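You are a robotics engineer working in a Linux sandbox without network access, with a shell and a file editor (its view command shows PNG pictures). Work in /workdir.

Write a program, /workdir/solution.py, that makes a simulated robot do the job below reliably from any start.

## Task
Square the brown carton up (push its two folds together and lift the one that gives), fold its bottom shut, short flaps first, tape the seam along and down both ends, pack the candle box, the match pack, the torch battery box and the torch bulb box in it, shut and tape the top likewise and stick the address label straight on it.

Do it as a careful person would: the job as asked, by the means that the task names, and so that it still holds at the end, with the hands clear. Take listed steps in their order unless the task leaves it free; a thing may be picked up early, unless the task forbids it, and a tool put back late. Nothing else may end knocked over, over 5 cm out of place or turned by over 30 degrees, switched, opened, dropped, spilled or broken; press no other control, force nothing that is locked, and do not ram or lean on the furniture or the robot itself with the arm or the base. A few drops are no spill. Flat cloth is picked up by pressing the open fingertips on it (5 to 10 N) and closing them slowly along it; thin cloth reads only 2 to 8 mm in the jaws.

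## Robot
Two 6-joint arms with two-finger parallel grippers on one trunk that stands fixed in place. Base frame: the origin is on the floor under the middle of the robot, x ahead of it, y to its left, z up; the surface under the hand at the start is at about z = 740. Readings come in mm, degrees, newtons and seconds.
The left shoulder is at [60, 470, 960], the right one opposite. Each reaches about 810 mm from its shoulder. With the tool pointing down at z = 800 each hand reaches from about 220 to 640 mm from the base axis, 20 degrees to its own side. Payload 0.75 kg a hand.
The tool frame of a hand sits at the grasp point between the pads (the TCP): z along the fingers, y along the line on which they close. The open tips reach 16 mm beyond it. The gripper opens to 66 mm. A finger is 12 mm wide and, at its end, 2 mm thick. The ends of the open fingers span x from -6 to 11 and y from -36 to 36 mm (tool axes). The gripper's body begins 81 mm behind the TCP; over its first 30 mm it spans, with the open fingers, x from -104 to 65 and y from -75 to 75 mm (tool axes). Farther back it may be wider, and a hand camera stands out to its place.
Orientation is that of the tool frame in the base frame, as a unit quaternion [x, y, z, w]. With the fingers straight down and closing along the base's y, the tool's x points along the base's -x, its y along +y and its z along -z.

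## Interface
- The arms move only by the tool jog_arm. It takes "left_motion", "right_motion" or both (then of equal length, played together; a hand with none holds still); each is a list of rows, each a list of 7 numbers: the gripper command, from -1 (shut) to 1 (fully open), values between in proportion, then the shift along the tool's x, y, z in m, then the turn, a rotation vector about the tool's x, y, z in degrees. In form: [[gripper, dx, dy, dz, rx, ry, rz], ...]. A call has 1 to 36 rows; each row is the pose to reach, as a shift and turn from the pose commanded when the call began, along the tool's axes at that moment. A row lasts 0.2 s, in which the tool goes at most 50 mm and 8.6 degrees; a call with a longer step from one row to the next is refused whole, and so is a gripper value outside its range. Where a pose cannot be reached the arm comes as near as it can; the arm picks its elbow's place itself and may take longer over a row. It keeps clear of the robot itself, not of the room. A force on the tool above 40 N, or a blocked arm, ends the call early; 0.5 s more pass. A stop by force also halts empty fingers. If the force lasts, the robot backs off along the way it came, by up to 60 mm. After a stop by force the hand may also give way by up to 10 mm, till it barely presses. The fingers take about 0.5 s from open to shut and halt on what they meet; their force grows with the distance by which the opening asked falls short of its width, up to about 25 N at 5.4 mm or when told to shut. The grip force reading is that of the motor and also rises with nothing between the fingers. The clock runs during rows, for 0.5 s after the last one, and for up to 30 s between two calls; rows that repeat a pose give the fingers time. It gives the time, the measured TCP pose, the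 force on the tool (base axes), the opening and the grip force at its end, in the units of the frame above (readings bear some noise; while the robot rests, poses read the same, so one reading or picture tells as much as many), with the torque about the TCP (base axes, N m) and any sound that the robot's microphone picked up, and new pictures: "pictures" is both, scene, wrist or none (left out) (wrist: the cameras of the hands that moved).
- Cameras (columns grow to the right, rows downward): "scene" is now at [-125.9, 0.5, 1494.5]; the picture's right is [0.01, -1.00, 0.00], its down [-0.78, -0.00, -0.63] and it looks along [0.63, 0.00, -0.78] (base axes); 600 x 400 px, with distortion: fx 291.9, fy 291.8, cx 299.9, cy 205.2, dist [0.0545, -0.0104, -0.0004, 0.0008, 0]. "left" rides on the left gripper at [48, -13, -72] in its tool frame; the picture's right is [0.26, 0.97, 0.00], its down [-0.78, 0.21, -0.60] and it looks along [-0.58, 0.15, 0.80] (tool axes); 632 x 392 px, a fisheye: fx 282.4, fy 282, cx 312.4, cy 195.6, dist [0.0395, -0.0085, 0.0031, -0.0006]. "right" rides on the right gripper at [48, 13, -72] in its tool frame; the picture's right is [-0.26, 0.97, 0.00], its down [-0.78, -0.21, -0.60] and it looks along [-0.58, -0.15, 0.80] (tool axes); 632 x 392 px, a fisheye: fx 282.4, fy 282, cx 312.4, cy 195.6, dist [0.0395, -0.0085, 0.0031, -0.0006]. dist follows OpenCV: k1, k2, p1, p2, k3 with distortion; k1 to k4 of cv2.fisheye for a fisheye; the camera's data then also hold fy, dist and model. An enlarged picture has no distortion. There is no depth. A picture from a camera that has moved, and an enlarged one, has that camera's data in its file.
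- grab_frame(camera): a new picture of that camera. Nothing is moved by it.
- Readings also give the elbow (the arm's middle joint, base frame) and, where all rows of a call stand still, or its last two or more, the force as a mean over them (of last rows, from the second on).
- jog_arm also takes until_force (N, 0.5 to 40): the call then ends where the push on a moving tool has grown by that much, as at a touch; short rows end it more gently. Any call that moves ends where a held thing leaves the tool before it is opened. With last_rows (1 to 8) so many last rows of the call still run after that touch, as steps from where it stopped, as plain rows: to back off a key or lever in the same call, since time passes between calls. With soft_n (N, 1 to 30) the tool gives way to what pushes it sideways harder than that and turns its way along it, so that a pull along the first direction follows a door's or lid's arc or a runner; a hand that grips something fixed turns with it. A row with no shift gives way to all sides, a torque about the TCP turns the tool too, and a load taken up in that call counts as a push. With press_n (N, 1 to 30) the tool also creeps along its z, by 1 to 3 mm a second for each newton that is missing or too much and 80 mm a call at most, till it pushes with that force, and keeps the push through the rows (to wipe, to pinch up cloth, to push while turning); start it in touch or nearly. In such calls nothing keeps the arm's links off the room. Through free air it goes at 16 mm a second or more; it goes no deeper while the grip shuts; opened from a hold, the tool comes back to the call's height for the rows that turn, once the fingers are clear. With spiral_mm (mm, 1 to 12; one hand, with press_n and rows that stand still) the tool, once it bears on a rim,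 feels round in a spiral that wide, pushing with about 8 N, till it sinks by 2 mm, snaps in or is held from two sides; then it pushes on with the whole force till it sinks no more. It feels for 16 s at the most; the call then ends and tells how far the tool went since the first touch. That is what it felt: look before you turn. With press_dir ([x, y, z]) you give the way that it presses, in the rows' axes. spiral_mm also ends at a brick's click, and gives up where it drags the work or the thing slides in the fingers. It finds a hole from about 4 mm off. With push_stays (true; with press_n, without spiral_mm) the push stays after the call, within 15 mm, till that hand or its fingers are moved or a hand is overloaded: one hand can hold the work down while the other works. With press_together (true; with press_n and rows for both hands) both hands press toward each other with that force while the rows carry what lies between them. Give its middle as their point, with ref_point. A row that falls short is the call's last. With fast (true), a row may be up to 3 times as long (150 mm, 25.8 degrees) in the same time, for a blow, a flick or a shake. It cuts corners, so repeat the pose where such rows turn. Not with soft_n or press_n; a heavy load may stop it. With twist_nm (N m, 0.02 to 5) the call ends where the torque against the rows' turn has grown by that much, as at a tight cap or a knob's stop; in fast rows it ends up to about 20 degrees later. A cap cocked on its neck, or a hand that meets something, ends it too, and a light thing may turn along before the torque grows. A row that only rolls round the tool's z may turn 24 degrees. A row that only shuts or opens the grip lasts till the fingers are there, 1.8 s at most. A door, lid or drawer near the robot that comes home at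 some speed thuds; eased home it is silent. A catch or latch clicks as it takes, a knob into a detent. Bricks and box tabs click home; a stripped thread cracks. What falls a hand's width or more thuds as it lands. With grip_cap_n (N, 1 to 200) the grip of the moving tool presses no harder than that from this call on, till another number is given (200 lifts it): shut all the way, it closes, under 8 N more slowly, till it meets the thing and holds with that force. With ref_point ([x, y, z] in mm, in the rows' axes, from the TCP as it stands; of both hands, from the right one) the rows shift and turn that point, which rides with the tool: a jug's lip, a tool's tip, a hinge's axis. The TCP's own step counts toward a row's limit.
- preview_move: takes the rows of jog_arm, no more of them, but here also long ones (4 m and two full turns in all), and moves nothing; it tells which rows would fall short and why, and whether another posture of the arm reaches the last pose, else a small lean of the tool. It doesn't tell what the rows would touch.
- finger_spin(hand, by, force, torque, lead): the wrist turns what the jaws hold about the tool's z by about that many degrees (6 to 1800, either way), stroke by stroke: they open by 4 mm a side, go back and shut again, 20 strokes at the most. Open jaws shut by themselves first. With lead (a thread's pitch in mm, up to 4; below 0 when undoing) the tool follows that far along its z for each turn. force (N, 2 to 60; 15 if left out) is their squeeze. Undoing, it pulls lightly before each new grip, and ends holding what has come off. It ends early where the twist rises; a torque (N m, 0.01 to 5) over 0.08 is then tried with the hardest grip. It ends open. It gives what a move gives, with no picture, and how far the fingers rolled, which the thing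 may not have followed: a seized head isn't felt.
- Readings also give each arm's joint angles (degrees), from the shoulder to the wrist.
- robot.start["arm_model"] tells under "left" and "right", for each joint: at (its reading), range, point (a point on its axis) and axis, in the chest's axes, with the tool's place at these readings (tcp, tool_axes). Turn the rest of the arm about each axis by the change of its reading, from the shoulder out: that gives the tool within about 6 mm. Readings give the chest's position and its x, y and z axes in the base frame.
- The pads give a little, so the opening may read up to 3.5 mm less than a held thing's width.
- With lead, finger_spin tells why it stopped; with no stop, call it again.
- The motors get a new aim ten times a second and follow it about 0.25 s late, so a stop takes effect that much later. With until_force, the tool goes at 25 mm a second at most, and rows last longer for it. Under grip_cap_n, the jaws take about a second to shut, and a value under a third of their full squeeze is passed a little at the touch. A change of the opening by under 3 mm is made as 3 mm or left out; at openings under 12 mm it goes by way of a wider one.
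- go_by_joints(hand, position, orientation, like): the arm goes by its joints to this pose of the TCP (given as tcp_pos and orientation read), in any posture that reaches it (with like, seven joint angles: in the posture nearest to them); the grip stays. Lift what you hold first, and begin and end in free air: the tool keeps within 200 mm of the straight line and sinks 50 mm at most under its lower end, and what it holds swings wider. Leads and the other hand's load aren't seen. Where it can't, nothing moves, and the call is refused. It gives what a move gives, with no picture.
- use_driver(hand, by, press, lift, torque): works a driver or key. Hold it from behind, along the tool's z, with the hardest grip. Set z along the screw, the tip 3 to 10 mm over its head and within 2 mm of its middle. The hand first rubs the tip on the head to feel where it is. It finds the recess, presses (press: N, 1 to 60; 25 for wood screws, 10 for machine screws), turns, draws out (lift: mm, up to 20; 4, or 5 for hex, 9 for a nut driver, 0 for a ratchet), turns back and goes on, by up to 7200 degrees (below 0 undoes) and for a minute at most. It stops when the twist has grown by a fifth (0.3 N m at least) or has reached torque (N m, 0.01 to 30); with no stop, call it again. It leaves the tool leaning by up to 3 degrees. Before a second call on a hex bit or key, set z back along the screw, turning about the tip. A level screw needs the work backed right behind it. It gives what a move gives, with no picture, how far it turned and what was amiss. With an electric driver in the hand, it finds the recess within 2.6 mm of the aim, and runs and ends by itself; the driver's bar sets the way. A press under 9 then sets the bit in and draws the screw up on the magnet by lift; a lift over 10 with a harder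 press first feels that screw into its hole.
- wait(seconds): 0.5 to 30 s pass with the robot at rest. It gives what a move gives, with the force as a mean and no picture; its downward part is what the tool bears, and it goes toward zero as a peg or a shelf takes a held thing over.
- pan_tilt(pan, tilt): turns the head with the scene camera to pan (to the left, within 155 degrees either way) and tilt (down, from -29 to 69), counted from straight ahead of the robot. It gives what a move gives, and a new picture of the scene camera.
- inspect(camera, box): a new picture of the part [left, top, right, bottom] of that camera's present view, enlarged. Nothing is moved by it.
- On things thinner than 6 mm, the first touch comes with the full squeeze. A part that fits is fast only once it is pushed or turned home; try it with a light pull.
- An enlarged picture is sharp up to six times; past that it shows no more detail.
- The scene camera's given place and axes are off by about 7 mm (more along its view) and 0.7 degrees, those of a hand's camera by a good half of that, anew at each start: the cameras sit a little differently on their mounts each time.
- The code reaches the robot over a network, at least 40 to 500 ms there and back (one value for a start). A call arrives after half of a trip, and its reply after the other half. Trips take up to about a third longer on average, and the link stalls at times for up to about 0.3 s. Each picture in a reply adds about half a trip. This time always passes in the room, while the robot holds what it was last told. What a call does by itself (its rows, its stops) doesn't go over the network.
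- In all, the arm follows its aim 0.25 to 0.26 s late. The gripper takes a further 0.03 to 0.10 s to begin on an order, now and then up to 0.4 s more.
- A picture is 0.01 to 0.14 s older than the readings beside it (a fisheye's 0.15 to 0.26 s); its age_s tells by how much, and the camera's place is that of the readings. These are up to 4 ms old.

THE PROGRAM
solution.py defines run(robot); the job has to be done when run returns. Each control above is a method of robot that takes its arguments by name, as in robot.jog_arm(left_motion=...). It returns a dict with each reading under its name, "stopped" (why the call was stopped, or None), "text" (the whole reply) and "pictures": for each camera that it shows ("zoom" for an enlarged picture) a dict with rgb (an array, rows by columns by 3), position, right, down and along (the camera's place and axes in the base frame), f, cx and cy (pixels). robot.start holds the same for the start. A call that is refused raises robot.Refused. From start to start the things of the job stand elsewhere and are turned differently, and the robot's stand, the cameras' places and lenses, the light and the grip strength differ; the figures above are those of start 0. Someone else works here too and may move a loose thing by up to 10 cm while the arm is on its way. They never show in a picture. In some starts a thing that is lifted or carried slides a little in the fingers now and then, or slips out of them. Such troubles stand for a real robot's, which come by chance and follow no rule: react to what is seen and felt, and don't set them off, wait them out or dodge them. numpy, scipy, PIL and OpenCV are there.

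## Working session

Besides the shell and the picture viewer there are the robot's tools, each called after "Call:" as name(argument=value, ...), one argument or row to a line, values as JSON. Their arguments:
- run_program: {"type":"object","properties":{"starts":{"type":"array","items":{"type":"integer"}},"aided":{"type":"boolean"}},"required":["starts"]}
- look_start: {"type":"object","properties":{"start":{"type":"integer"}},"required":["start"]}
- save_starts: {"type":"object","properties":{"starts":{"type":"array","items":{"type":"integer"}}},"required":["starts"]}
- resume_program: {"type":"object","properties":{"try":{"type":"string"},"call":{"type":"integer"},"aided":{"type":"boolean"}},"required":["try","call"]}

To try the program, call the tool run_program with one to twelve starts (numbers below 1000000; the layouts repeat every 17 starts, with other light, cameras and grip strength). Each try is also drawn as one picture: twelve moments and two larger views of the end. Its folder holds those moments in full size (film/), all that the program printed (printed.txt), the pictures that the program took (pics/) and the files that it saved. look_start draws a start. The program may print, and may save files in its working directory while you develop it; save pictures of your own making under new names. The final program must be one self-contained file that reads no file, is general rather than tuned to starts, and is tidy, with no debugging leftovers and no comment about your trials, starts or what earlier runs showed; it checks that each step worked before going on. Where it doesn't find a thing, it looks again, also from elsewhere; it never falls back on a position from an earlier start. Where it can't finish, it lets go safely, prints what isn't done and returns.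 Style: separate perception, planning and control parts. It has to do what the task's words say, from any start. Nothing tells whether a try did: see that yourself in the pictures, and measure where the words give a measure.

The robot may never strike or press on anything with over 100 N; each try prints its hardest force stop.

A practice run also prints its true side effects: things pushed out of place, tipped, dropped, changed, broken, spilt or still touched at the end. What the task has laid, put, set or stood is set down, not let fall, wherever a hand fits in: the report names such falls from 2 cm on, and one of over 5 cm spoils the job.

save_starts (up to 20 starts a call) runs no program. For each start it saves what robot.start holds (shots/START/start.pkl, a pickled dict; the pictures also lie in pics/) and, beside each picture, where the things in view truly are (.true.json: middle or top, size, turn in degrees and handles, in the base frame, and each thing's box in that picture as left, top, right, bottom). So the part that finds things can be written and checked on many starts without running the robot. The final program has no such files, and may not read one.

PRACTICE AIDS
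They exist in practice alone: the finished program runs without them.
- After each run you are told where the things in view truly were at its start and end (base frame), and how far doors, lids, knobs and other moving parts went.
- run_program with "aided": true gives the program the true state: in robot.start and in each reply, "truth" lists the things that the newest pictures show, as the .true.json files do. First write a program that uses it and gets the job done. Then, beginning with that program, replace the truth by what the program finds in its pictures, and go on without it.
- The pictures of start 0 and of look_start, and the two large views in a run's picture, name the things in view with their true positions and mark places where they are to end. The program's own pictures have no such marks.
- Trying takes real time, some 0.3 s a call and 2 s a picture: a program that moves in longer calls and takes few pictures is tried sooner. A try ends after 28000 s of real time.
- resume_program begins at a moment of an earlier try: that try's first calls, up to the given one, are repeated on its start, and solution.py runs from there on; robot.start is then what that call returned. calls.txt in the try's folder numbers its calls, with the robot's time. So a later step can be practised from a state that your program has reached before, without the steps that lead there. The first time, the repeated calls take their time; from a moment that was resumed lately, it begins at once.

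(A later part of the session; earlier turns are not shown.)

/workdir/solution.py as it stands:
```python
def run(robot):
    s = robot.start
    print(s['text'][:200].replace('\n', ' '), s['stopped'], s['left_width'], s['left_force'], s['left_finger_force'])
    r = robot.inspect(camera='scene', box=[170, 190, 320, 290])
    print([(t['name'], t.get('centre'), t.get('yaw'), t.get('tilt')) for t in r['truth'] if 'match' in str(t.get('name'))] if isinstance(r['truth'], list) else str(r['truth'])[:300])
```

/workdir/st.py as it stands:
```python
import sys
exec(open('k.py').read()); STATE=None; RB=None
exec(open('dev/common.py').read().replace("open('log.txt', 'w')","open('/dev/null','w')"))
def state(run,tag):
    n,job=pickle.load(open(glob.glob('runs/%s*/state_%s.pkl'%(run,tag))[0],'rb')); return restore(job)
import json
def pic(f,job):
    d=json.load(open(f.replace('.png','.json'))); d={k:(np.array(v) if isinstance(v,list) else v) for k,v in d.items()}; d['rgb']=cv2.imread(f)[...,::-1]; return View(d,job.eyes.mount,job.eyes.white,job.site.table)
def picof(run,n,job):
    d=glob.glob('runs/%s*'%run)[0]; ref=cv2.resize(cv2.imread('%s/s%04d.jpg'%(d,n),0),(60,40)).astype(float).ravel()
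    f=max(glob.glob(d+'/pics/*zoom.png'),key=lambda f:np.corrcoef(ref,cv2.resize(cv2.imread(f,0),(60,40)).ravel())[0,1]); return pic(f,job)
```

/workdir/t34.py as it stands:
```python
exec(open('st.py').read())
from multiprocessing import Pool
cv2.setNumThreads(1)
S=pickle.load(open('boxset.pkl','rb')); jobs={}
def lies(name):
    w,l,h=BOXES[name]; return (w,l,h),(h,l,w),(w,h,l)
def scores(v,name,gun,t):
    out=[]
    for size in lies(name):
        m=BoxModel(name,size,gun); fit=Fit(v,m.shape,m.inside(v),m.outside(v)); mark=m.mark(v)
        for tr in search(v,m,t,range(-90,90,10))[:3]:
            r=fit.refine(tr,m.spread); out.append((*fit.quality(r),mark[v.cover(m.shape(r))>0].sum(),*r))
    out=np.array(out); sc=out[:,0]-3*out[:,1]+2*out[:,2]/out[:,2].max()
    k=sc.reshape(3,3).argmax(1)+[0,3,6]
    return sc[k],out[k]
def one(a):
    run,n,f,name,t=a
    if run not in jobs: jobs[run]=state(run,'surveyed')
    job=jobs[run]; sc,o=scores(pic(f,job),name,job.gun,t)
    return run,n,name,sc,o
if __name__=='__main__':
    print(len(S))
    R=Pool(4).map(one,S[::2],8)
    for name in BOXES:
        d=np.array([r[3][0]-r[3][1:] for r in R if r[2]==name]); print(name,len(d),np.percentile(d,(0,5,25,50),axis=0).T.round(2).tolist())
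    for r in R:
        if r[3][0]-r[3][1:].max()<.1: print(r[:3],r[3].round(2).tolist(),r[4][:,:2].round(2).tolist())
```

View /workdir/m0.png

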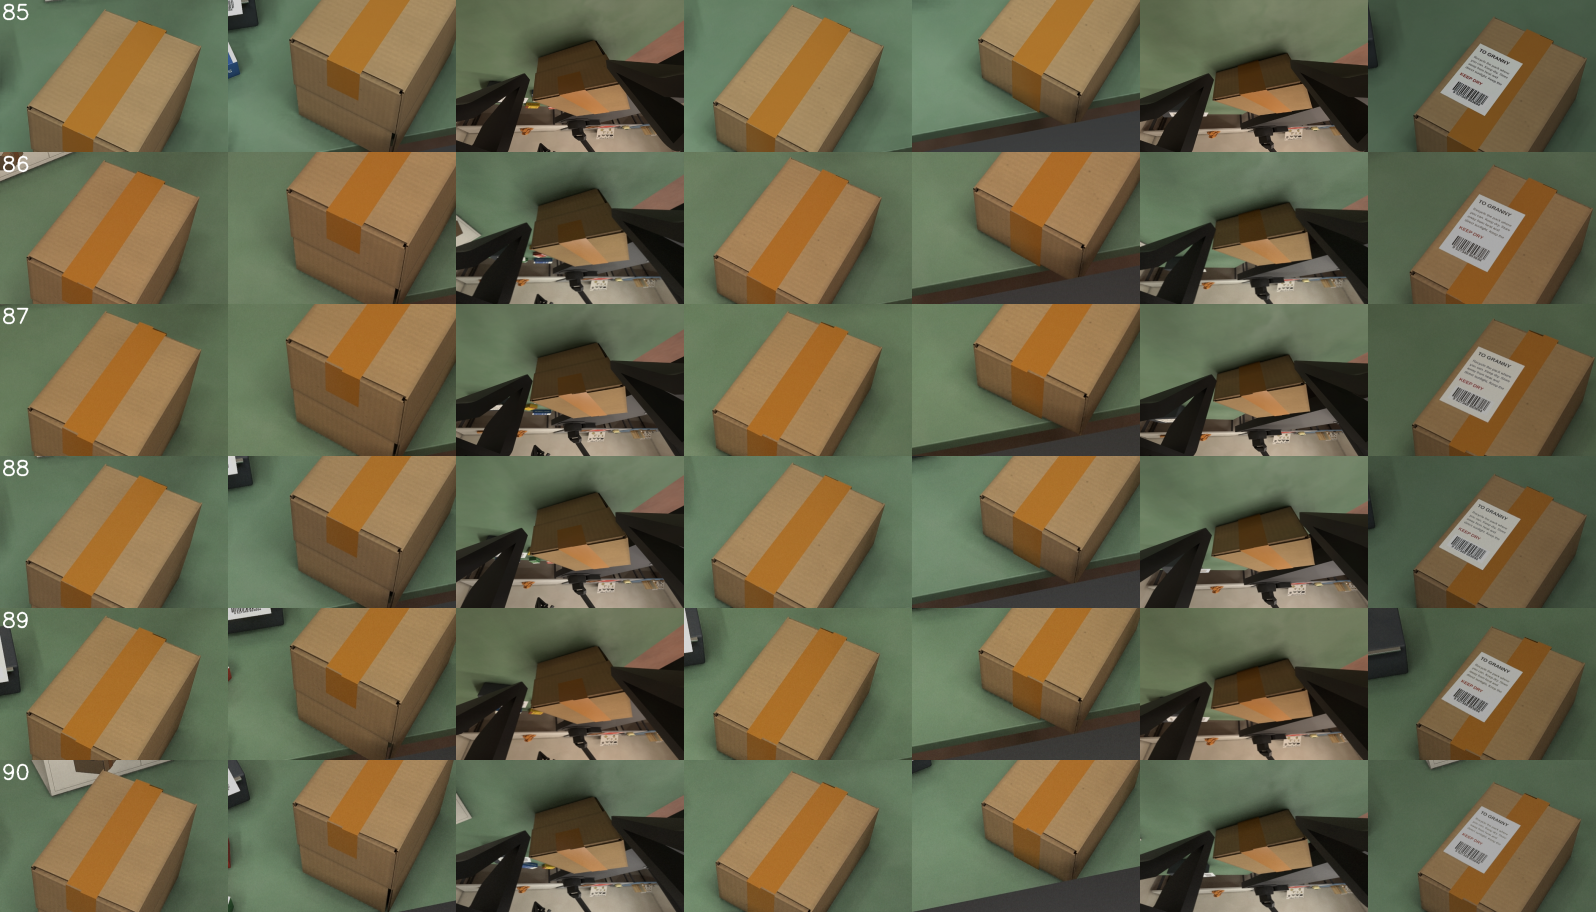

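View /workdir/m1.png

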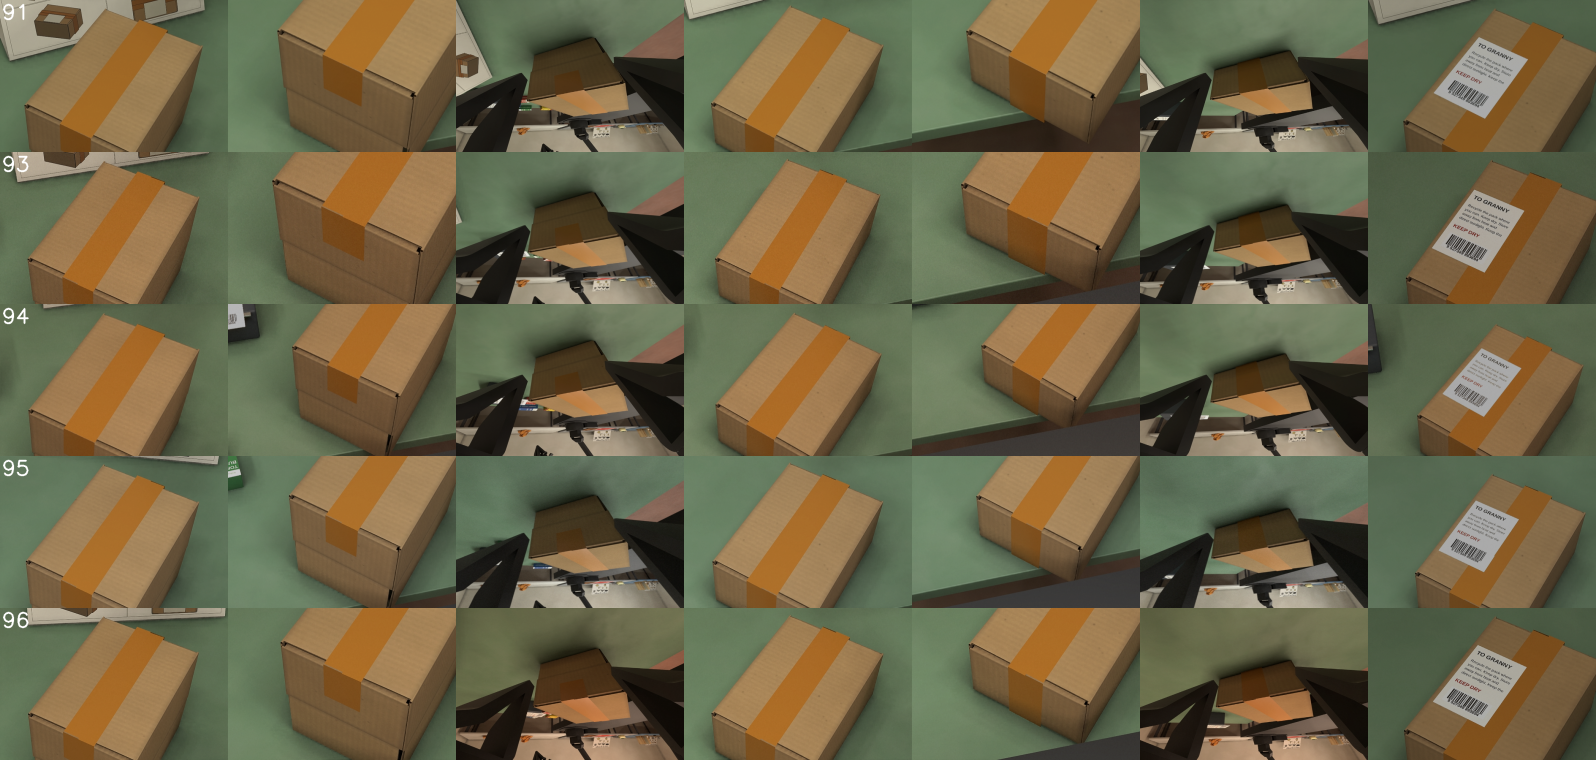

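```bash
cd /workdir && sed -n 150,195p src/34_models.py; cat src/30_things.py; sed -i "s/^S=pickle.load(open('boxset.pkl','rb')); jobs={}/S=[a for a in pickle.load(open('boxset.pkl','rb')) if a[3] in BOXES]; jobs={}/; s/Pool(4)/Pool(2)/" t34.py; time python3 t34.py 2>&1 | cut -c1-220 | tail -50
```

```text
        flaps = [(side, self.height, angle) for side, angle in zip(WALLS, values[4:8])]
        if base > FLAP / 2:
            flaps += [('left', base + 8, 180), ('right', base + 8, 180), ('near', base, 180 - values[8]), ('far', base, 180)]
        for side, height, angle in flaps:
            crease, out, along = frame.crease(side, height)
            half = (HALF_WIDE if WALLS[side][0] else HALF_LONG) - 5
            bodies.append(np.array([on_flap(crease + aside * along, out, angle, radius, off)
                                    for aside, radius, off in product((-half, half), (0, FLAP), (-3, 0))]))
        return bodies


def tape_gaps(view, start, end, across):
    """The share of a line that shows bare card where tape should be, and the share that is in sight."""
    line = np.linspace(start, end, int(np.linalg.norm(end - start) / 4))
    pixels = np.float32(view.project(line[:, None] + np.outer((-12, -6, 6, 12), across)))
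    tape = view.tape()
    taped, bare = (cv2.remap(np.float32(mask), pixels[..., 0], pixels[..., 1], cv2.INTER_LINEAR).mean(axis=1)
                   for mask in (tape, view.card() & ~tape))
    return ((bare > .4) & (taped < .2)).mean(), (bare + taped > .4).mean()


def search(view, model, values, turns):
    """The place and turn in this picture that suit the thing best."""
    fit, trials = Fit(view, model.shape, model.mark(view), model.outside(view)), []
    for turn in turns:
        trial = vec(*values) + np.eye(len(values))[2] * turn
        shift, score = fit.slide(trial, 3)
        middle = np.vstack(model.shape(trial)).mean(axis=0)
        trial[:2] += (view.on_level(view.project(middle) + shift, middle[2] - TABLE) - middle)[:2]
        trials.append((score, trial))
    return [trial for _, trial in sorted(trials, key=lambda pair: -pair[0])]


def measure(view, model, trials):
    """The thing's numbers, refined from the best of these trials; None if the picture does not bear them out."""
    fit = Fit(view, model.shape, model.inside(view), model.outside(view))
    results = [fit.refine(trial, model.spread) for trial in trials]
    qualities, mark = np.array([fit.quality(values) for values in results]), model.mark(view)
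    marks = [mark[view.cover(model.shape(values)) > 0] for values in results]
    explained = vec(*map(np.sum, marks))
    best = np.argmax(qualities @ (1, -3) + 2 * explained / max(explained.max(), 1))
    values, (outline, stray) = results[best], qualities[best]
    seen(view, model, values, outline, stray)
    if outline < model.least_outline or stray > model.most_stray or explained[best] <= .15 * marks[best].size:
        return None
    return values


# -------------------------------------------------------------------- things

TABLE = 740.
FLAP = 80.                          # from a flap's crease to its edge
HALF_LONG, HALF_WIDE = 117., 82.    # from the carton's middle to the creases of its short and long flaps
BOTTOM_UP, UPRIGHT = 182., 103.     # height of the upper long creases when it stands on its flaps or its bottom
WALLS = {'left': (-1, 0), 'right': (1, 0), 'near': (0, -1), 'far': (0, 1)}
SPRUNG_BACK = 32.                   # the angle of a long flap that has been shut and let go
TUBE = 262.                         # length of the squared carton with its flaps


class Frame:
    """A place on the table with a turn: s runs along e1, t along e2, which a carton's skew turns towards e1."""

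    def __init__(self, centre, yaw, skew=0.):
        self.centre, self.yaw, self.skew = vec(centre[0], centre[1], TABLE), yaw, skew
        self.e1, self.e2 = heading(yaw), heading(yaw + 90 - skew)

    def at(self, s, t, height=0):
        return self.centre + s * self.e1 + t * self.e2 + height * Z

    def local(self, point):
        d = point - self.centre
        return vec(d @ self.e1, d @ self.e2, d[2])

    def crease(self, side, height):
        """For a standing carton: the middle of a wall's upper crease, and the ways out of and along that wall."""
        s, t = WALLS[side]
        along = self.e2 if s else self.e1
        out = np.cross(along, Z) * (s - t)
        return self.at(s * HALF_LONG, t * HALF_WIDE, height - 4 * abs(s)), out, along

    def is_near(self, other, mm, degrees):
        return np.linalg.norm(self.centre - other.centre) < mm and abs(wrap(self.yaw - other.yaw)) < degrees

    def towards(self, other, share):
        return Frame(self.centre + (other.centre - self.centre) * share, self.yaw + (other.yaw - self.yaw) * share)


def on_flap(hinge, out, angle, radius, off=0):
    """A point beside a flap that is folded inward from upright by an angle; off counts from its outer face."""
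    return hinge + radius * (Z * cos(angle) - out * sin(angle)) + off * (out * cos(angle) + Z * sin(angle))


LABEL = 76, 114, 75                 # its sides, and how high it lies on the feeder
BOXES = {'candle box': (50, 115, 36), 'torch bulb box': (40, 70, 34),
         'match pack': (52, 74, 30), 'torch battery box': (54, 60, 31)}


ROLLER = 12.            # radius of the tape gun's roller
# The gun's axes run from its handle to its roller, towards its blade and, as it lies, up.
ROLLER_ON_GUN = vec(141.5, -50.5, 29)       # from the table under the gun's middle
TAPE_ROLL = np.array([(54 * cos(a) - 103.5, 54 * sin(a) + 59, w) for a in range(0, 360, 15) for w in (-25, 25)])
TAPE_BAND = np.array([(u, v, w) for u, v in ((-110, 5), (0, -12), (9, -9), (12, 0), (9, 9), (0, 12)) for w in (-25, 25)])
GUN_HANDLE = np.array(list(product((-295, -161), (21, 43), (-16, 16))), float)


class GunHold:
    """How the gun sits in the right jaws: their place along and across its handle, and the fingers' lean."""

    def __init__(self, along=-180, across=-3, lean=42):
        self.values, self.place, self.axes = (along, across, lean), vec(along, 32, across), tilt(0, lean, 180)
        self.roller = -self.axes.T @ self.place     # in the tool's axes

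    def hand(self, roller, gun_axes):
        return roller + gun_axes @ self.place, gun_axes @ self.axes

    def on_table(self, gun):
        return self.hand(gun.at(*ROLLER_ON_GUN), rot(Z, gun.yaw))


class Block:
    """An upright cuboid on the table: its frame and its size along e1, e2 and up."""

    def __init__(self, frame, size):
        self.frame, self.size = frame, vec(*size)

    def distance(self, points):
        """How far the nearest of these points is outside it."""
        d = points - self.frame.centre
        return np.max([abs(d @ self.frame.e1) - self.size[0] / 2, abs(d @ self.frame.e2) - self.size[1] / 2,
                       d[:, 2] - self.size[2]], axis=0).min()

    def corners(self, base=0):
        return np.array([self.frame.at(s * self.size[0], t * self.size[1], height)
                         for s, t, height in product((-.5, .5), (-.5, .5), (base, self.size[2]))])

    def outline(self):
        return np.array([self.frame.at(s * self.size[0], t * self.size[1])
                         for s in np.linspace(-.5, .5, 5) for t in np.linspace(-.5, .5, 5)])

    def gap(self, other):
        return min(self.distance(other.outline()), other.distance(self.outline()))


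BASE_PLATE = Block(Frame((-135, 0), 0), (600, 1600, 93))

('104_start18', 167, 'torch bulb box') [2.76, 2.73, 0.95] [[0.97, 0.07], [0.97, 0.08], [0.27, 0.29]]
('104_start18', 182, 'torch bulb box') [2.78, 2.74, 0.93] [[0.99, 0.07], [0.97, 0.08], [0.24, 0.29]]
('104_start18', 197, 'torch bulb box') [2.75, 2.7, 0.92] [[1.0, 0.08], [0.98, 0.09], [0.28, 0.31]]
('104_start18', 211, 'torch bulb box') [2.77, 2.7, 0.91] [[1.0, 0.08], [0.97, 0.09], [0.28, 0.3]]
('104_start18', 225, 'torch bulb box') [2.75, 2.73, 0.91] [[0.98, 0.08], [1.0, 0.09], [0.26, 0.3]]
('104_start18', 240, 'torch bulb box') [2.77, 2.73, 0.96] [[0.99, 0.07], [0.97, 0.08], [0.26, 0.29]]
('104_start18', 254, 'torch bulb box') [2.78, 2.7, 0.92] [[1.0, 0.07], [0.96, 0.09], [0.26, 0.3]]
('104_start18', 272, 'torch bulb box') [2.76, 2.7, 0.88] [[1.0, 0.08], [0.97, 0.09], [0.25, 0.3]]
('104_start18', 287, 'torch bulb box') [2.78, 2.73, 0.9] [[0.99, 0.07], [0.97, 0.08], [0.24, 0.29]]
('104_start18', 300, 'torch bulb box') [2.81, 2.75, 0.92] [[1.0, 0.06], [0.97, 0.07], [0.25, 0.28]]
('104_start18', 314, 'torch bulb box') [2.8, 2.72, 0.93] [[1.0, 0.07], [0.96, 0.08], [0.23, 0.29]]
('104_start18', 328, 'torch bulb box') [2.77, 2.69, 0.9] [[1.0, 0.08], [0.96, 0.09], [0.24, 0.3]]
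('104_start18', 346, 'torch bulb box') [2.77, 2.73, 0.94] [[1.0, 0.08], [0.98, 0.09], [0.26, 0.3]]
('104_start18', 363, 'torch bulb box') [2.81, 2.76, 1.07] [[0.97, 0.05], [0.94, 0.06], [0.41, 0.31]]
('104_start18', 380, 'torch bulb box') [2.76, 2.73, 0.91] [[0.98, 0.08], [0.98, 0.09], [0.24, 0.29]]
('104_start18', 395, 'torch bulb box') [2.79, 2.73, 0.97] [[0.98, 0.06], [0.95, 0.07], [0.22, 0.24]]
('104_start18', 417, 'torch bulb box') [2.79, 2.73, 1.05] [[0.98, 0.06], [0.96, 0.07], [0.25, 0.26]]
('104_start18', 439, 'torch bulb box') [2.8, 2.76, 1.04] [[0.99, 0.06], [0.97, 0.07], [0.25, 0.26]]
('104_start18', 464, 'torch bulb box') [2.8, 2.76, 1.09] [[0.98, 0.06], [0.97, 0.07], [0.23, 0.21]]
('104_start18', 479, 'torch bulb box') [2.8, 2.73, 1.02] [[0.99, 0.06], [0.94, 0.07], [0.22, 0.24]]
('104_start18', 508, 'torch bulb box') [2.86, 2.84, 1.11] [[1.0, 0.05], [0.99, 0.05], [0.38, 0.3]]
('104_start18', 529, 'torch bulb box') [2.85, 2.83, 1.09] [[1.0, 0.05], [0.99, 0.05], [0.41, 0.3]]
('104_start18', 553, 'torch bulb box') [2.86, 2.84, 1.11] [[1.0, 0.05], [0.99, 0.05], [0.41, 0.3]]
('104_start18', 576, 'torch bulb box') [2.84, 2.82, 1.1] [[1.0, 0.05], [0.98, 0.05], [0.41, 0.3]]
('104_start18', 598, 'torch bulb box') [2.86, 2.82, 1.11] [[1.0, 0.05], [0.97, 0.05], [0.41, 0.3]]
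('104_start18', 621, 'torch bulb box') [2.85, 2.83, 1.1] [[1.0, 0.05], [0.98, 0.05], [0.41, 0.3]]
('104_start20', 515, 'torch bulb box') [2.85, 2.83, 1.67] [[0.99, 0.05], [0.99, 0.04], [0.53, 0.16]]
('104_start30', 51, 'torch bulb box') [2.92, 2.51, 2.92] [[1.0, 0.03], [0.78, 0.03], [1.0, 0.03]]
('104_start30', 117, 'torch bulb box') [2.88, 2.82, 1.49] [[1.0, 0.04], [0.97, 0.03], [0.53, 0.18]]
('104_start32', 54, 'match pack') [2.99, 2.93, 1.71] [[0.99, 0.0], [0.99, 0.02], [0.35, 0.16]]
('104_start32', 59, 'torch bulb box') [2.86, 2.84, 1.16] [[0.99, 0.04], [0.99, 0.02], [0.42, 0.26]]
('104_start32', 493, 'torch bulb box') [2.86, 2.82, 1.65] [[1.0, 0.05], [0.99, 0.03], [0.56, 0.14]]
('104_start33', 511, 'torch bulb box') [2.89, 2.79, 1.39] [[0.99, 0.03], [0.96, 0.03], [0.36, 0.19]]
('105_start17', 51, 'torch bulb box') [2.9, 2.24, 2.81] [[1.0, 0.03], [0.6, 0.06], [0.99, 0.05]]
('105_start17', 521, 'torch bulb box') [2.84, 2.82, 1.58] [[0.97, 0.04], [0.97, 0.03], [0.52, 0.15]]
('105_start18', 51, 'torch bulb box') [2.86, 2.83, 1.13] [[1.0, 0.05], [0.98, 0.05], [0.41, 0.3]]
('105_start23', 57, 'torch battery box') [2.96, 2.12, 2.96] [[1.0, 0.01], [0.54, 0.11], [1.0, 0.01]]
('105_start25', 547, 'torch bulb box') [2.89, 2.81, 1.76] [[1.0, 0.04], [0.93, 0.02], [0.56, 0.13]]
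('105_start27', 474, 'torch bulb box') [2.89, 2.83, 1.65] [[1.0, 0.04], [0.99, 0.02], [0.54, 0.13]]
('105_start29', 51, 'torch bulb box') [2.89, 2.89, 1.01] [[1.0, 0.04], [1.0, 0.04], [0.27, 0.28]]
('105_start29', 546, 'torch bulb box') [2.86, 2.86, 1.68] [[1.0, 0.05], [1.0, 0.03], [0.59, 0.18]]
('105_start30', 115, 'candle box') [1.87, 1.98, 1.74] [[0.34, 0.11], [0.37, 0.06], [0.43, 0.23]]
('105_start30', 514, 'torch bulb box') [2.37, 2.4, 1.89] [[0.7, 0.11], [0.66, 0.07], [0.48, 0.19]]
('105_start30', 522, 'torch bulb box') [2.42, 2.38, 1.95] [[0.79, 0.12], [0.76, 0.12], [0.56, 0.19]]
('105_start30', 533, 'torch bulb box') [2.38, 2.38, 1.93] [[0.67, 0.1], [0.65, 0.07], [0.48, 0.17]]
('105_start30', 539, 'torch bulb box') [2.27, 2.22, 1.82] [[0.64, 0.12], [0.63, 0.12], [0.49, 0.21]]
('105_start30', 555, 'torch bulb box') [2.39, 2.39, 1.96] [[0.65, 0.09], [0.65, 0.07], [0.5, 0.17]]
('105_start30', 563, 'torch bulb box') [2.4, 2.38, 1.96] [[0.78, 0.12], [0.76, 0.11], [0.57, 0.19]]
('106_start18', 101, 'torch bulb box') [2.83, 2.81, 1.12] [[0.99, 0.05], [0.97, 0.05], [0.41, 0.3]]
('106_start18', 105, 'torch bulb box') [2.67, 2.67, 1.16] [[1.0, 0.11], [0.99, 0.11], [0.27, 0.18]]
real	0m48.500s
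user	1m34.103s
sys	0m1.461s
```

```bash
cd /workdir && cp keep/v129.py solution.py && sed -i "s/if r\[3\]\[0\]-r\[3\]\[1:\].max()<.1:/if r[3][0]-r[3][2]<.25:/" t34.py; python3 t34.py 2>&1 | cut -c1-160 | awk '{k=$1 $3 $4; if(!(k in s) || NR<6){s[k]=1; print}}' | head -50
```

```text
322
candle box 36 [[-0.11, 0.04, 0.52, 0.68], [0.13, 0.3, 0.64, 1.34]]
torch bulb box 71 [[-0.03, 0.0, 0.03, 0.06], [0.0, 0.11, 0.71, 1.51]]
match pack 31 [[0.06, 0.26, 0.77, 0.97], [0.24, 0.34, 0.66, 0.81]]
torch battery box 23 [[0.34, 0.36, 0.81, 0.98], [0.0, 0.27, 0.63, 0.84]]
('104_start17', 88, 'torch bulb box') [2.88, 2.41, 2.78] [[1.0, 0.04], [0.7, 0.05], [0.93, 0.05]]
('104_start23', 55, 'torch bulb box') [2.97, 2.73, 2.75] [[1.0, 0.01], [0.86, 0.01], [0.91, 0.01]]
('104_start30', 51, 'torch bulb box') [2.92, 2.51, 2.92] [[1.0, 0.03], [0.78, 0.03], [1.0, 0.03]]
('105_start17', 51, 'torch bulb box') [2.9, 2.24, 2.81] [[1.0, 0.03], [0.6, 0.06], [0.99, 0.05]]
('105_start23', 57, 'torch battery box') [2.96, 2.12, 2.96] [[1.0, 0.01], [0.54, 0.11], [1.0, 0.01]]
('105_start24', 54, 'match pack') [2.98, 1.72, 2.74] [[0.99, 0.0], [0.39, 0.12], [0.87, 0.04]]
('105_start25', 51, 'torch bulb box') [2.85, 2.35, 2.75] [[0.99, 0.05], [0.66, 0.06], [0.9, 0.02]]
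('105_start26', 51, 'torch bulb box') [2.91, 2.27, 2.78] [[1.0, 0.03], [0.61, 0.06], [0.92, 0.05]]
('105_start30', 115, 'candle box') [1.87, 1.98, 1.74] [[0.34, 0.11], [0.37, 0.06], [0.43, 0.23]]
```

```bash
cd /workdir && sed -n 95,303p src/20_control.py
```

```text
        pose = shifted(self.pose, by)
        q = inverse(self.side, pose, self.q)
        if abs(self.q[4]) > 20 and q[4] * self.q[4] > 0 and abs(q[[3, 5]]).max() < max(168, *abs(self.q[[3, 5]])):
            return pose
        return with_wrist(self.side, pose[0], self.q)

    def way_over(self, pose, height):
        """Poses that rise to a height and swing to above a pose."""
        up = raised(self.side, self.moved(Z * max(0, height - self.pose[0][2])), height)
        return [up, *self.swing(raised(self.side, pose, height), inverse(self.side, up, self.q))]


class Control:
    """Moves both arms along paths. A waypoint is (position, axes) or (position, axes, grip)."""

    def __init__(self, robot):
        self.robot, self.restoring = robot, False
        self.left, self.right = Arm('left', robot.start), Arm('right', robot.start)

    def other(self, arm):
        return self.right if arm is self.left else self.left

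    def call(self, name, **arguments):
        reply = getattr(self.robot, name)(**arguments)
        self.left.read(reply)
        self.right.read(reply)
        return reply

    def send(self, rows, **options):
        """Sends commanded poses, {arm: [(position, axes, grip)]}; returns why they were cut short, or None."""
        count = len(next(iter(rows.values())))
        for first in range(0, count, ROWS_PER_CALL):
            motions = {}
            for arm, poses in rows.items():
                p0, R0 = arm.order
                motions[arm.side + '_motion'] = [
                    [float(x) for x in (grip, *(R0.T @ (p - p0) / 1000), *rotvec(R0.T @ R))]
                    for p, R, grip in poses[first:first + ROWS_PER_CALL]]
            reply = self.call('jog_arm', **motions, pictures='none', **options)
            for arm, poses in rows.items():
                *arm.order, arm.grip = poses[first:first + ROWS_PER_CALL][-1]
            cut = reply['stopped'] or (OUT_OF_REACH if 'short by' in reply['text'] else None)
            if cut or 'press_n' in options:
                for arm in rows:
                    arm.rest()
            if reply['stopped'] and len(rows) == 1:
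                self.restore(self.other(*rows))
            if cut:
                return cut
        return None

    def restore(self, arm):
        """A stop also makes the idle arm's measured pose its command; it is given back its own, and so its push."""
        order, arm.order = (*arm.order, arm.grip), arm.reading
        if not self.restoring:
            self.restoring = True
            try:
                self.send(self.sample({arm: [order]}, {arm: arm.order}, ROW_MM, ROW_DEGREES))
            finally:
                self.restoring = False

    @staticmethod
    def sample(paths, starts, mm, degrees):
        """Divides paths of equally many waypoints into steps that the arms take together."""
        result, now = {arm: [] for arm in paths}, {arm: (*starts[arm], arm.grip) for arm in paths}
        for waypoints in zip(*paths.values()):
            count = max(steps_between(now[arm], to, mm, degrees) for arm, to in zip(paths, waypoints))
            for arm, to in zip(paths, waypoints):
                grip = to[2] if len(to) > 2 else now[arm][2]
                result[arm] += [(*blend(now[arm], to, (k + 1) / count), grip) for k in range(count)]
                now[arm] = (to[0], to[1], grip)
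        return result

    def move(self, paths, speed=25, turn=6, free=True, pause=0, **options):
        """Follows {arm: waypoints} at so many mm and degrees a row. In free air (free) the arms' trim
        is learnt; otherwise it is kept, and a goal inside a thing presses on it like a spring."""
        if free:
            for arm in paths:
                arm.goal, arm.push, arm.lead = arm.pose, None, np.zeros(3)
        wanted = self.sample(paths, {arm: arm.goal for arm in paths}, speed, turn)
        orders = {arm: [(*order, step[2]) for order, step in zip(arm.orders(steps), steps)]
                  for arm, steps in wanted.items()}
        rows = self.sample(orders, {arm: arm.order for arm in paths}, ROW_MM, ROW_DEGREES)
        for arm, steps in wanted.items():
            arm.goal = steps[-1][:2]
        cut = self.send({arm: poses + poses[-1:] * pause for arm, poses in rows.items()}, **options)
        if cut and 'left the tool' in cut and not any(f'{arm.side} hand' in cut for arm in paths):
            arm, steps = next(iter(wanted.items()))     # only a flap has stirred in the idle hand
            done = np.argmin([np.linalg.norm(step[0] - arm.pose[0]) for step in steps])
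            return self.move({arm: steps[done:] for arm, steps in wanted.items()}, speed, turn, free, pause, **options)
        if free and not cut:
            for arm in paths:
                arm.learn()
        return cut

    def approach(self, paths, within=2.5, **options):
        """Moves through free air and corrects until the arms are at the last waypoints; returns whether they came near."""
        for round_ in range(4):
            cut = self.move(paths, **options)
            paths = {arm: path[-1:] for arm, path in paths.items()}
            miss = max(np.linalg.norm(arm.pose[0] - path[0][0]) for arm, path in paths.items())
            if cut or miss < within or (round_ == 0 and miss > 35):
                break
        return miss < within + 12

    def reach(self, paths, **options):
        if not self.approach(paths, **options):
            raise Failed('an arm did not get to its place')

    def go(self, paths, **options):
        """A move that must not be cut short."""
        cut = self.move(paths, **options)
        if cut:
            raise Failed(f'a move was cut short: {cut}')

    def travel(self, arm, pose, height, grip=None):
        """Rises to a height, swings over and comes down to a pose, unless the hand is about there."""
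        grip = arm.grip if grip is None else grip
        if steps_between(arm.pose, pose, 25, 15) == 1:
            self.go({arm: [(*pose[:2], grip)]})
            return
        up, *over = arm.way_over(pose, height)
        cut = self.move({arm: [up, *[(*step, grip) for step in over], pose[:2]]}, speed=35, turn=8)
        if cut == OUT_OF_REACH:     # as when the wrist has lagged near its straight posture
            cut = self.move({arm: [(*step[:2], grip) for step in (*arm.swing(over[-1]), pose)]})
        if cut:
            raise Failed(f'a move was cut short: {cut}')
        if abs(arm.trim[:3]).max() > .7:
            self.settle(arm)

    @staticmethod
    def is_parked(arm):
        return np.linalg.norm(arm.pose[0] - PARKED[arm.side][0]) < 30

    def park(self, *arms, height=1040):
        """Takes hands out of the way and out of the head camera's view."""
        for arm in arms:
            if not self.is_parked(arm):
                self.travel(arm, PARKED[arm.side], height)

    def lift_off(self, arm, by):
        """Ends a push and withdraws."""
        self.go({arm: [arm.moved(by)]}, speed=15)

    def track(self, poses, staying=None, **options):
        """Moves {arm: pose} against a load, leading each arm by what it has lagged so far; another may renew its push."""
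        paths = {staying: [staying.goal]} if staying else {}
        for arm, pose in poses.items():
            arm.lead = np.clip(.4 * arm.lead - .6 * arm.error(), -14, 14)
            paths[arm] = [shifted(pose, arm.lead)]
        self.go(paths, free=False, **options)

    def shift(self, arm, by, **options):
        return self.move({arm: [shifted(arm.goal, by)]}, **options)

    def grip(self, arm, value, rows=3, **options):
        for _ in range(3):
            if not self.send({arm: [(*arm.order, value)] * rows}, **options):
                break

    def press(self, arm, force, limit=30):
        """Lowers the fingertips in small steps until they bear on something, and leans on it with this force."""
        unloaded, lag = max(arm.force[2], JOINT_FRICTION), 0
        for _ in range(limit // 2 + 4):
            before = arm.point()[2]
            self.go({arm: [shifted(arm.goal, Z * -2)]}, free=False)
            lag = max(0, lag + 1.75 - max(0, before - arm.point()[2]))
            if lag > 6 or arm.force[2] > unloaded + 6:
                log('      press', _, '%.1f' % lag, ii(arm.point()), ii(arm.error()), ii(arm.force))
                arm.goal = arm.pose
                return self.lean(arm, force)
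        raise Failed(f'the {arm.side} fingers met nothing to press on')

    def lean(self, arm, force):
        arm.push = -force * Z, TIP
        self.go({arm: [arm.goal]}, free=False); arms('lean %d' % force, arm)

    def settle(self, arm):
        """In free air: renews the robot's command, which a press of its own or a row that falls short leaves unknown."""
        order = forward(arm.side, inverse(arm.side, arm.goal, arm.q) - arm.offsets + trailing(arm.q, arm.sliding)); log('  settle', arm.side, ii(arm.trim * 10))
        with suppress(self.robot.Refused):
            self.by_joints(arm, order, arm.q)

    def unwind(self, arm, pose):
        """In free air: takes an arm that has run into a joint's end to a pose in its usual posture."""
        self.by_joints(arm, pose, posture(arm.side, pose))

    def by_joints(self, arm, pose, like):
        self.call('go_by_joints', hand=arm.side, position=pose[0].tolist(),
                  orientation=Rotation.from_matrix(pose[1]).as_quat().tolist(), like=np.insert(like, 2, 0).tolist())
        arm.order, arm.goal, arm.trim = pose, arm.pose, np.zeros(6)

    def pinch(self, arm):
        """Shuts the jaws; returns whether they hold card."""
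        self.grip(arm, -1, 5, grip_cap_n=FULL_GRIP); arms('pinch', arm)
        return 1 < arm.width < 9

    def creep(self, arm, direction, limit, offset=TIP, step=3, stall=4.5):
        """Steps along a direction until a point of the tool lags its goal; returns whether it did."""
        lag, before = 0, arm.point(offset) @ direction
        for _ in range(int((limit + stall) / step) + 1):
            if self.shift(arm, direction * step, free=False):
                return True
            now = arm.point(offset) @ direction
            lag, before = max(0, lag + .87 * step - (now - before)), now
            if lag > stall:
                return True
        return False
```

```bash
cd /workdir && sed -n 1,125p src/50_gun.py; cat src/60_run.py; grep -n "def tumble" -A25 dev/common.py | cut -c1-200; cat all.sh s.sh b.sh
```

```text
def gun_grasp(gun, hold):
    """The right hand on the lying gun, turned a little where its wrist would come to its end."""
    poses = [hold.on_table(gun)]
    poses += [turned(poses[0], poses[0][0], rot(Z, turn)) for turn in (2, -2, 4, -4, 6, -6, 8, -8, 11, -11)]
    return max(poses, key=lambda pose: min(4, *(margin(postures('right', shifted(pose, Z * up))[0]) for up in (0, 55))))


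def over_gun(pose):
    """Joint angles from just above the lying gun to high above it; the wrist never stretches out between them."""
    low, high, hanging = (postures('right', pose)[0] for pose in (shifted(pose, Z * 55), shifted(pose, Z * 280), PARKED['right']))
    return low, np.r_[high[:3], low[3:] + .3 * (hanging - low)[3:]]


def gun_place(job):
    return Frame(job.gun_home.centre + job.gun_aside, job.gun_home.yaw)


def holds_gun(arm):
    return arm.grip == -1 and 17 < arm.width < 28


def grip_gun(job):
    """Closes the right jaws on the gun's handle unless it has been moved meanwhile; returns whether they hold it."""
    control, arm, before = job.control, job.control.right, job.gun
    job.hold = GunHold()
    pose = gun_grasp(before, job.hold)
    low, high = over_gun(pose)
    way = arm.by_joints(low) if abs(arm.q - low).max() < 30 else arm.by_joints(high, low)
    control.go({arm: [(*pose, .5) for pose in way]}, speed=30, turn=8)
    job.gun = job.see(GunModel(), before, [control.left])
    if not job.gun.is_near(before, 12, 8):
        job.gun_home = Frame(job.gun.centre - job.gun_aside, job.gun.yaw)
        return False
    if control.is_parked(arm):
        return False
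    pose = job.hold.on_table(job.gun)[0], pose[1]
    control.reach({arm: [shifted(pose, Z * 45)]}, within=1.5, speed=15); log(arm.q)
    if not control.move({arm: [pose]}, speed=8, free=False) and arm.error()[2] < 6:
        control.grip(arm, -1, 5, grip_cap_n=FULL_GRIP); arms('gun', arm)
    if not holds_gun(arm):
        release_gun(job)
    return holds_gun(arm)


def release_gun(job):
    job.control.grip(job.control.right, .6)
    job.control.lift_off(job.control.right, Z * 55)


def drag_fallen_gun(job):
    """Slides the gun towards its place by any grasp of its handle; returns whether the hand got there."""
    control, arm = job.control, job.control.right
    way = plan_gun_slide(job.gun, gun_place(job), [Block(job.carton, (240, 170, job.height + 20))]); log('gun way', len(way))
    if len(way) < 2:
        return False
    job.gun, pose = way[-1][0], way[0][1]
    control.travel(arm, shifted(pose, Z * 70), 980, .6)
    control.reach({arm: [shifted(pose, Z * 45)]}, within=1.5, speed=15)
    arrived = not control.move({arm: [pose]}, speed=3, free=False) and arm.error()[2] < 6
    if arrived:
        control.grip(arm, -1, 5, grip_cap_n=FULL_GRIP); arms('fallen gun', arm); log(arm.q)
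    if holds_gun(arm):
        control.move({arm: [pose for _, pose in way]}, speed=8, turn=3, free=False, pause=2); arms('slid', arm)
    release_gun(job)
    control.park(arm)
    return arrived


def recover_gun(job):
    """Brings the gun back to about its place after it has left the fingers."""
    job.control.grip(job.control.right, .6)
    job.control.park(job.control.right)
    with suppress(Failed):
        for _ in range(6):
            if not job.see_fallen_gun():
                break
            if job.gun.is_near(gun_place(job), 30, 15):
                return
            if not drag_fallen_gun(job):
                break
    raise GunLost('the tape gun has fallen upside down or out of reach')


def take_gun(job):
    control, arm = job.control, job.control.right
    for _ in range(5):
        if grip_gun(job):
            _, high = over_gun(arm.goal)
            control.shift(arm, Z * 55, speed=10)
            if holds_gun(arm):
                control.move({arm: arm.by_joints(high, postures('right', Taping(job).hanging())[0])}, speed=20, turn=5); arms('gun', arm); log(arm.q)
            if holds_gun(arm):
                return
            recover_gun(job)
    raise Failed('the tape gun could not be picked up')


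def slide_gun(job, within):
    """Slides the lying gun to its place unless it is within so many mm of it, and parks the hand."""
    control, arm = job.control, job.control.right
    for _ in range(5):
        place = gun_place(job)
        if job.gun.is_near(place, within, 21):
            return control.park(arm)
        if grip_gun(job):
            control.move({arm: [shifted(gun_grasp(place, job.hold), Z * 2)]}, speed=5, turn=2, free=False, pause=2)
            release_gun(job)
            job.gun = job.see(GunModel(), place, [control.left])
    raise Failed('the tape gun did not get to its place')


def make_room_for_blank(job):
    """Slides the gun aside, until it has been used for the last time, if the right hand would meet it at the fold."""
    if room_at_fold(job.site.blank_place(job.carton, job.gun), job.gun) < 12:
        job.gun_aside = Y * min(-40, -630 - job.gun_home.centre[1])
        slide_gun(job, 18)


def lay_gun(job):
    """Lays the gun down where it was taken from."""
    control, arm = job.control, job.control.right
    if not job.site.boxes:
        job.gun_aside = np.zeros(3)


# ------------------------------------------------------------- the whole job

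def retreat(control):
    """Both hands let go and get out of the way."""
    for arm in (control.left, control.right):
        if control.is_parked(arm):
            continue
        control.grip(arm, min(1, (arm.width + 20) / 33 - 1))
        control.move({arm: [arm.moved(Z * 60 - arm.pose[1][:, 2] * 30)]}, speed=12)
        control.move({arm: arm.way_over(PARKED[arm.side], 1060)}, speed=35, turn=8)
        if not control.is_parked(arm):
            control.unwind(arm, PARKED[arm.side])


def attempt(job, step, tries=3, withdraw=True):
    """Does a step; after a mishap the hands withdraw and it goes on from how the carton is then found."""
    for left_over in reversed(range(tries)):
        try:
            return step(job)
        except (Failed, job.control.robot.Refused) as trouble:
            oops()
            if not left_over or isinstance(trouble, GunLost):
                raise
            print(f'Trying the step {step.__name__} again because {trouble}.')
        if withdraw:
            retreat(job.control)
        if withdraw and job.height:
            job.see_standing(**{side: min(job.flaps[side], SPRUNG_BACK) for side in ('near', 'far') if not job.taped})


PARTS = {'squaring the carton up': (clear_work_place, square_up, stand_up),
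         'shutting and taping its bottom': (lock_tube, fold_short_flaps, shut_and_tape),
         'packing the boxes': (lay_over, stand_up, flare, pack),
         'shutting and taping its top': (fold_short_flaps, shut_and_tape),
         'sticking the label on': (stick_label, smooth_label, check_label)}


def run(robot):
    control, to_do = Control(robot), list(PARTS)
    try:
        job = Job(control)
        for part, steps in PARTS.items():
            for step in steps:
                attempt(job, step)
            to_do.remove(part)
        print('The carton is packed, taped and labelled.')
    except (Failed, robot.Refused) as trouble:
        print(f'Stopped because {trouble}. Not done: {"; ".join(to_do)}.')
    finally:
        with suppress(Failed, robot.Refused):
            retreat(control)
138:def tumble(job):
139-    c, site = job.control, job.site; site.carton = job.carton
140-    name = WHICH.get(int(round(RB.truth0['address label']['centre'][1])))
141-    if not name: return
142-    g, place = site.plan_relay(name) if name not in site.at_relay() else (site.plan_packing(name), None); arm = getattr(c, g.side)
143-    if not take_box(job, name, g): return
144-    box = site.boxes[name]; p = shifted(arm.pose, Z * 60)
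145-    tp = max((turned(p, p[0], rot(box.frame.e2, a)) for a in (62, -62)), key=lambda q: min(freedom(g.side, q), clearance(g.side, shifted(q, Z * -30), site.blocks(name))))
146-    c.go({arm: [p, tp, shifted(tp, Z * -35)]}, speed=10); c.grip(arm, 1); c.lift_off(arm, arm.pose[1][:, 2] * -40 + Z * 10); c.lift_off(arm, Z * 80); c.park(arm)
147-    job.see_box(name); log('TUMBLED', name, site.boxes[name].size)
#!/bin/bash
cd /workdir; ./s.sh "*sum(PARTS.values(), ())"
#!/bin/bash
# s.sh "step,step" [RUN TAG]
cd /workdir; printf '@guarded\ndef run(robot): play(robot, %s)\n' "$1" > dev/m.py; ./b.sh m $2 $3
#!/bin/bash
# b.sh NAME [CALL0 | RUN TAG]
cd /workdir; cat src/*.py dev/common.py > solution.py
if [ -n "$3" ]; then python3 - "$2" "$3" >> solution.py <<'P'
import sys,glob,base64,pickle
f=glob.glob('runs/%s*/state_%s.pkl'%(sys.argv[1],sys.argv[2]))[0]; d=open(f,'rb').read()
print('STATE=%r'%base64.b64encode(d)); print(f.split('/')[1],pickle.loads(d)[0],file=sys.stderr)
P
else echo "STATE=None; CALL0=${2:-0}" >> solution.py; fi
cat dev/$1.py >> solution.py; python3 -m py_compile solution.py
```

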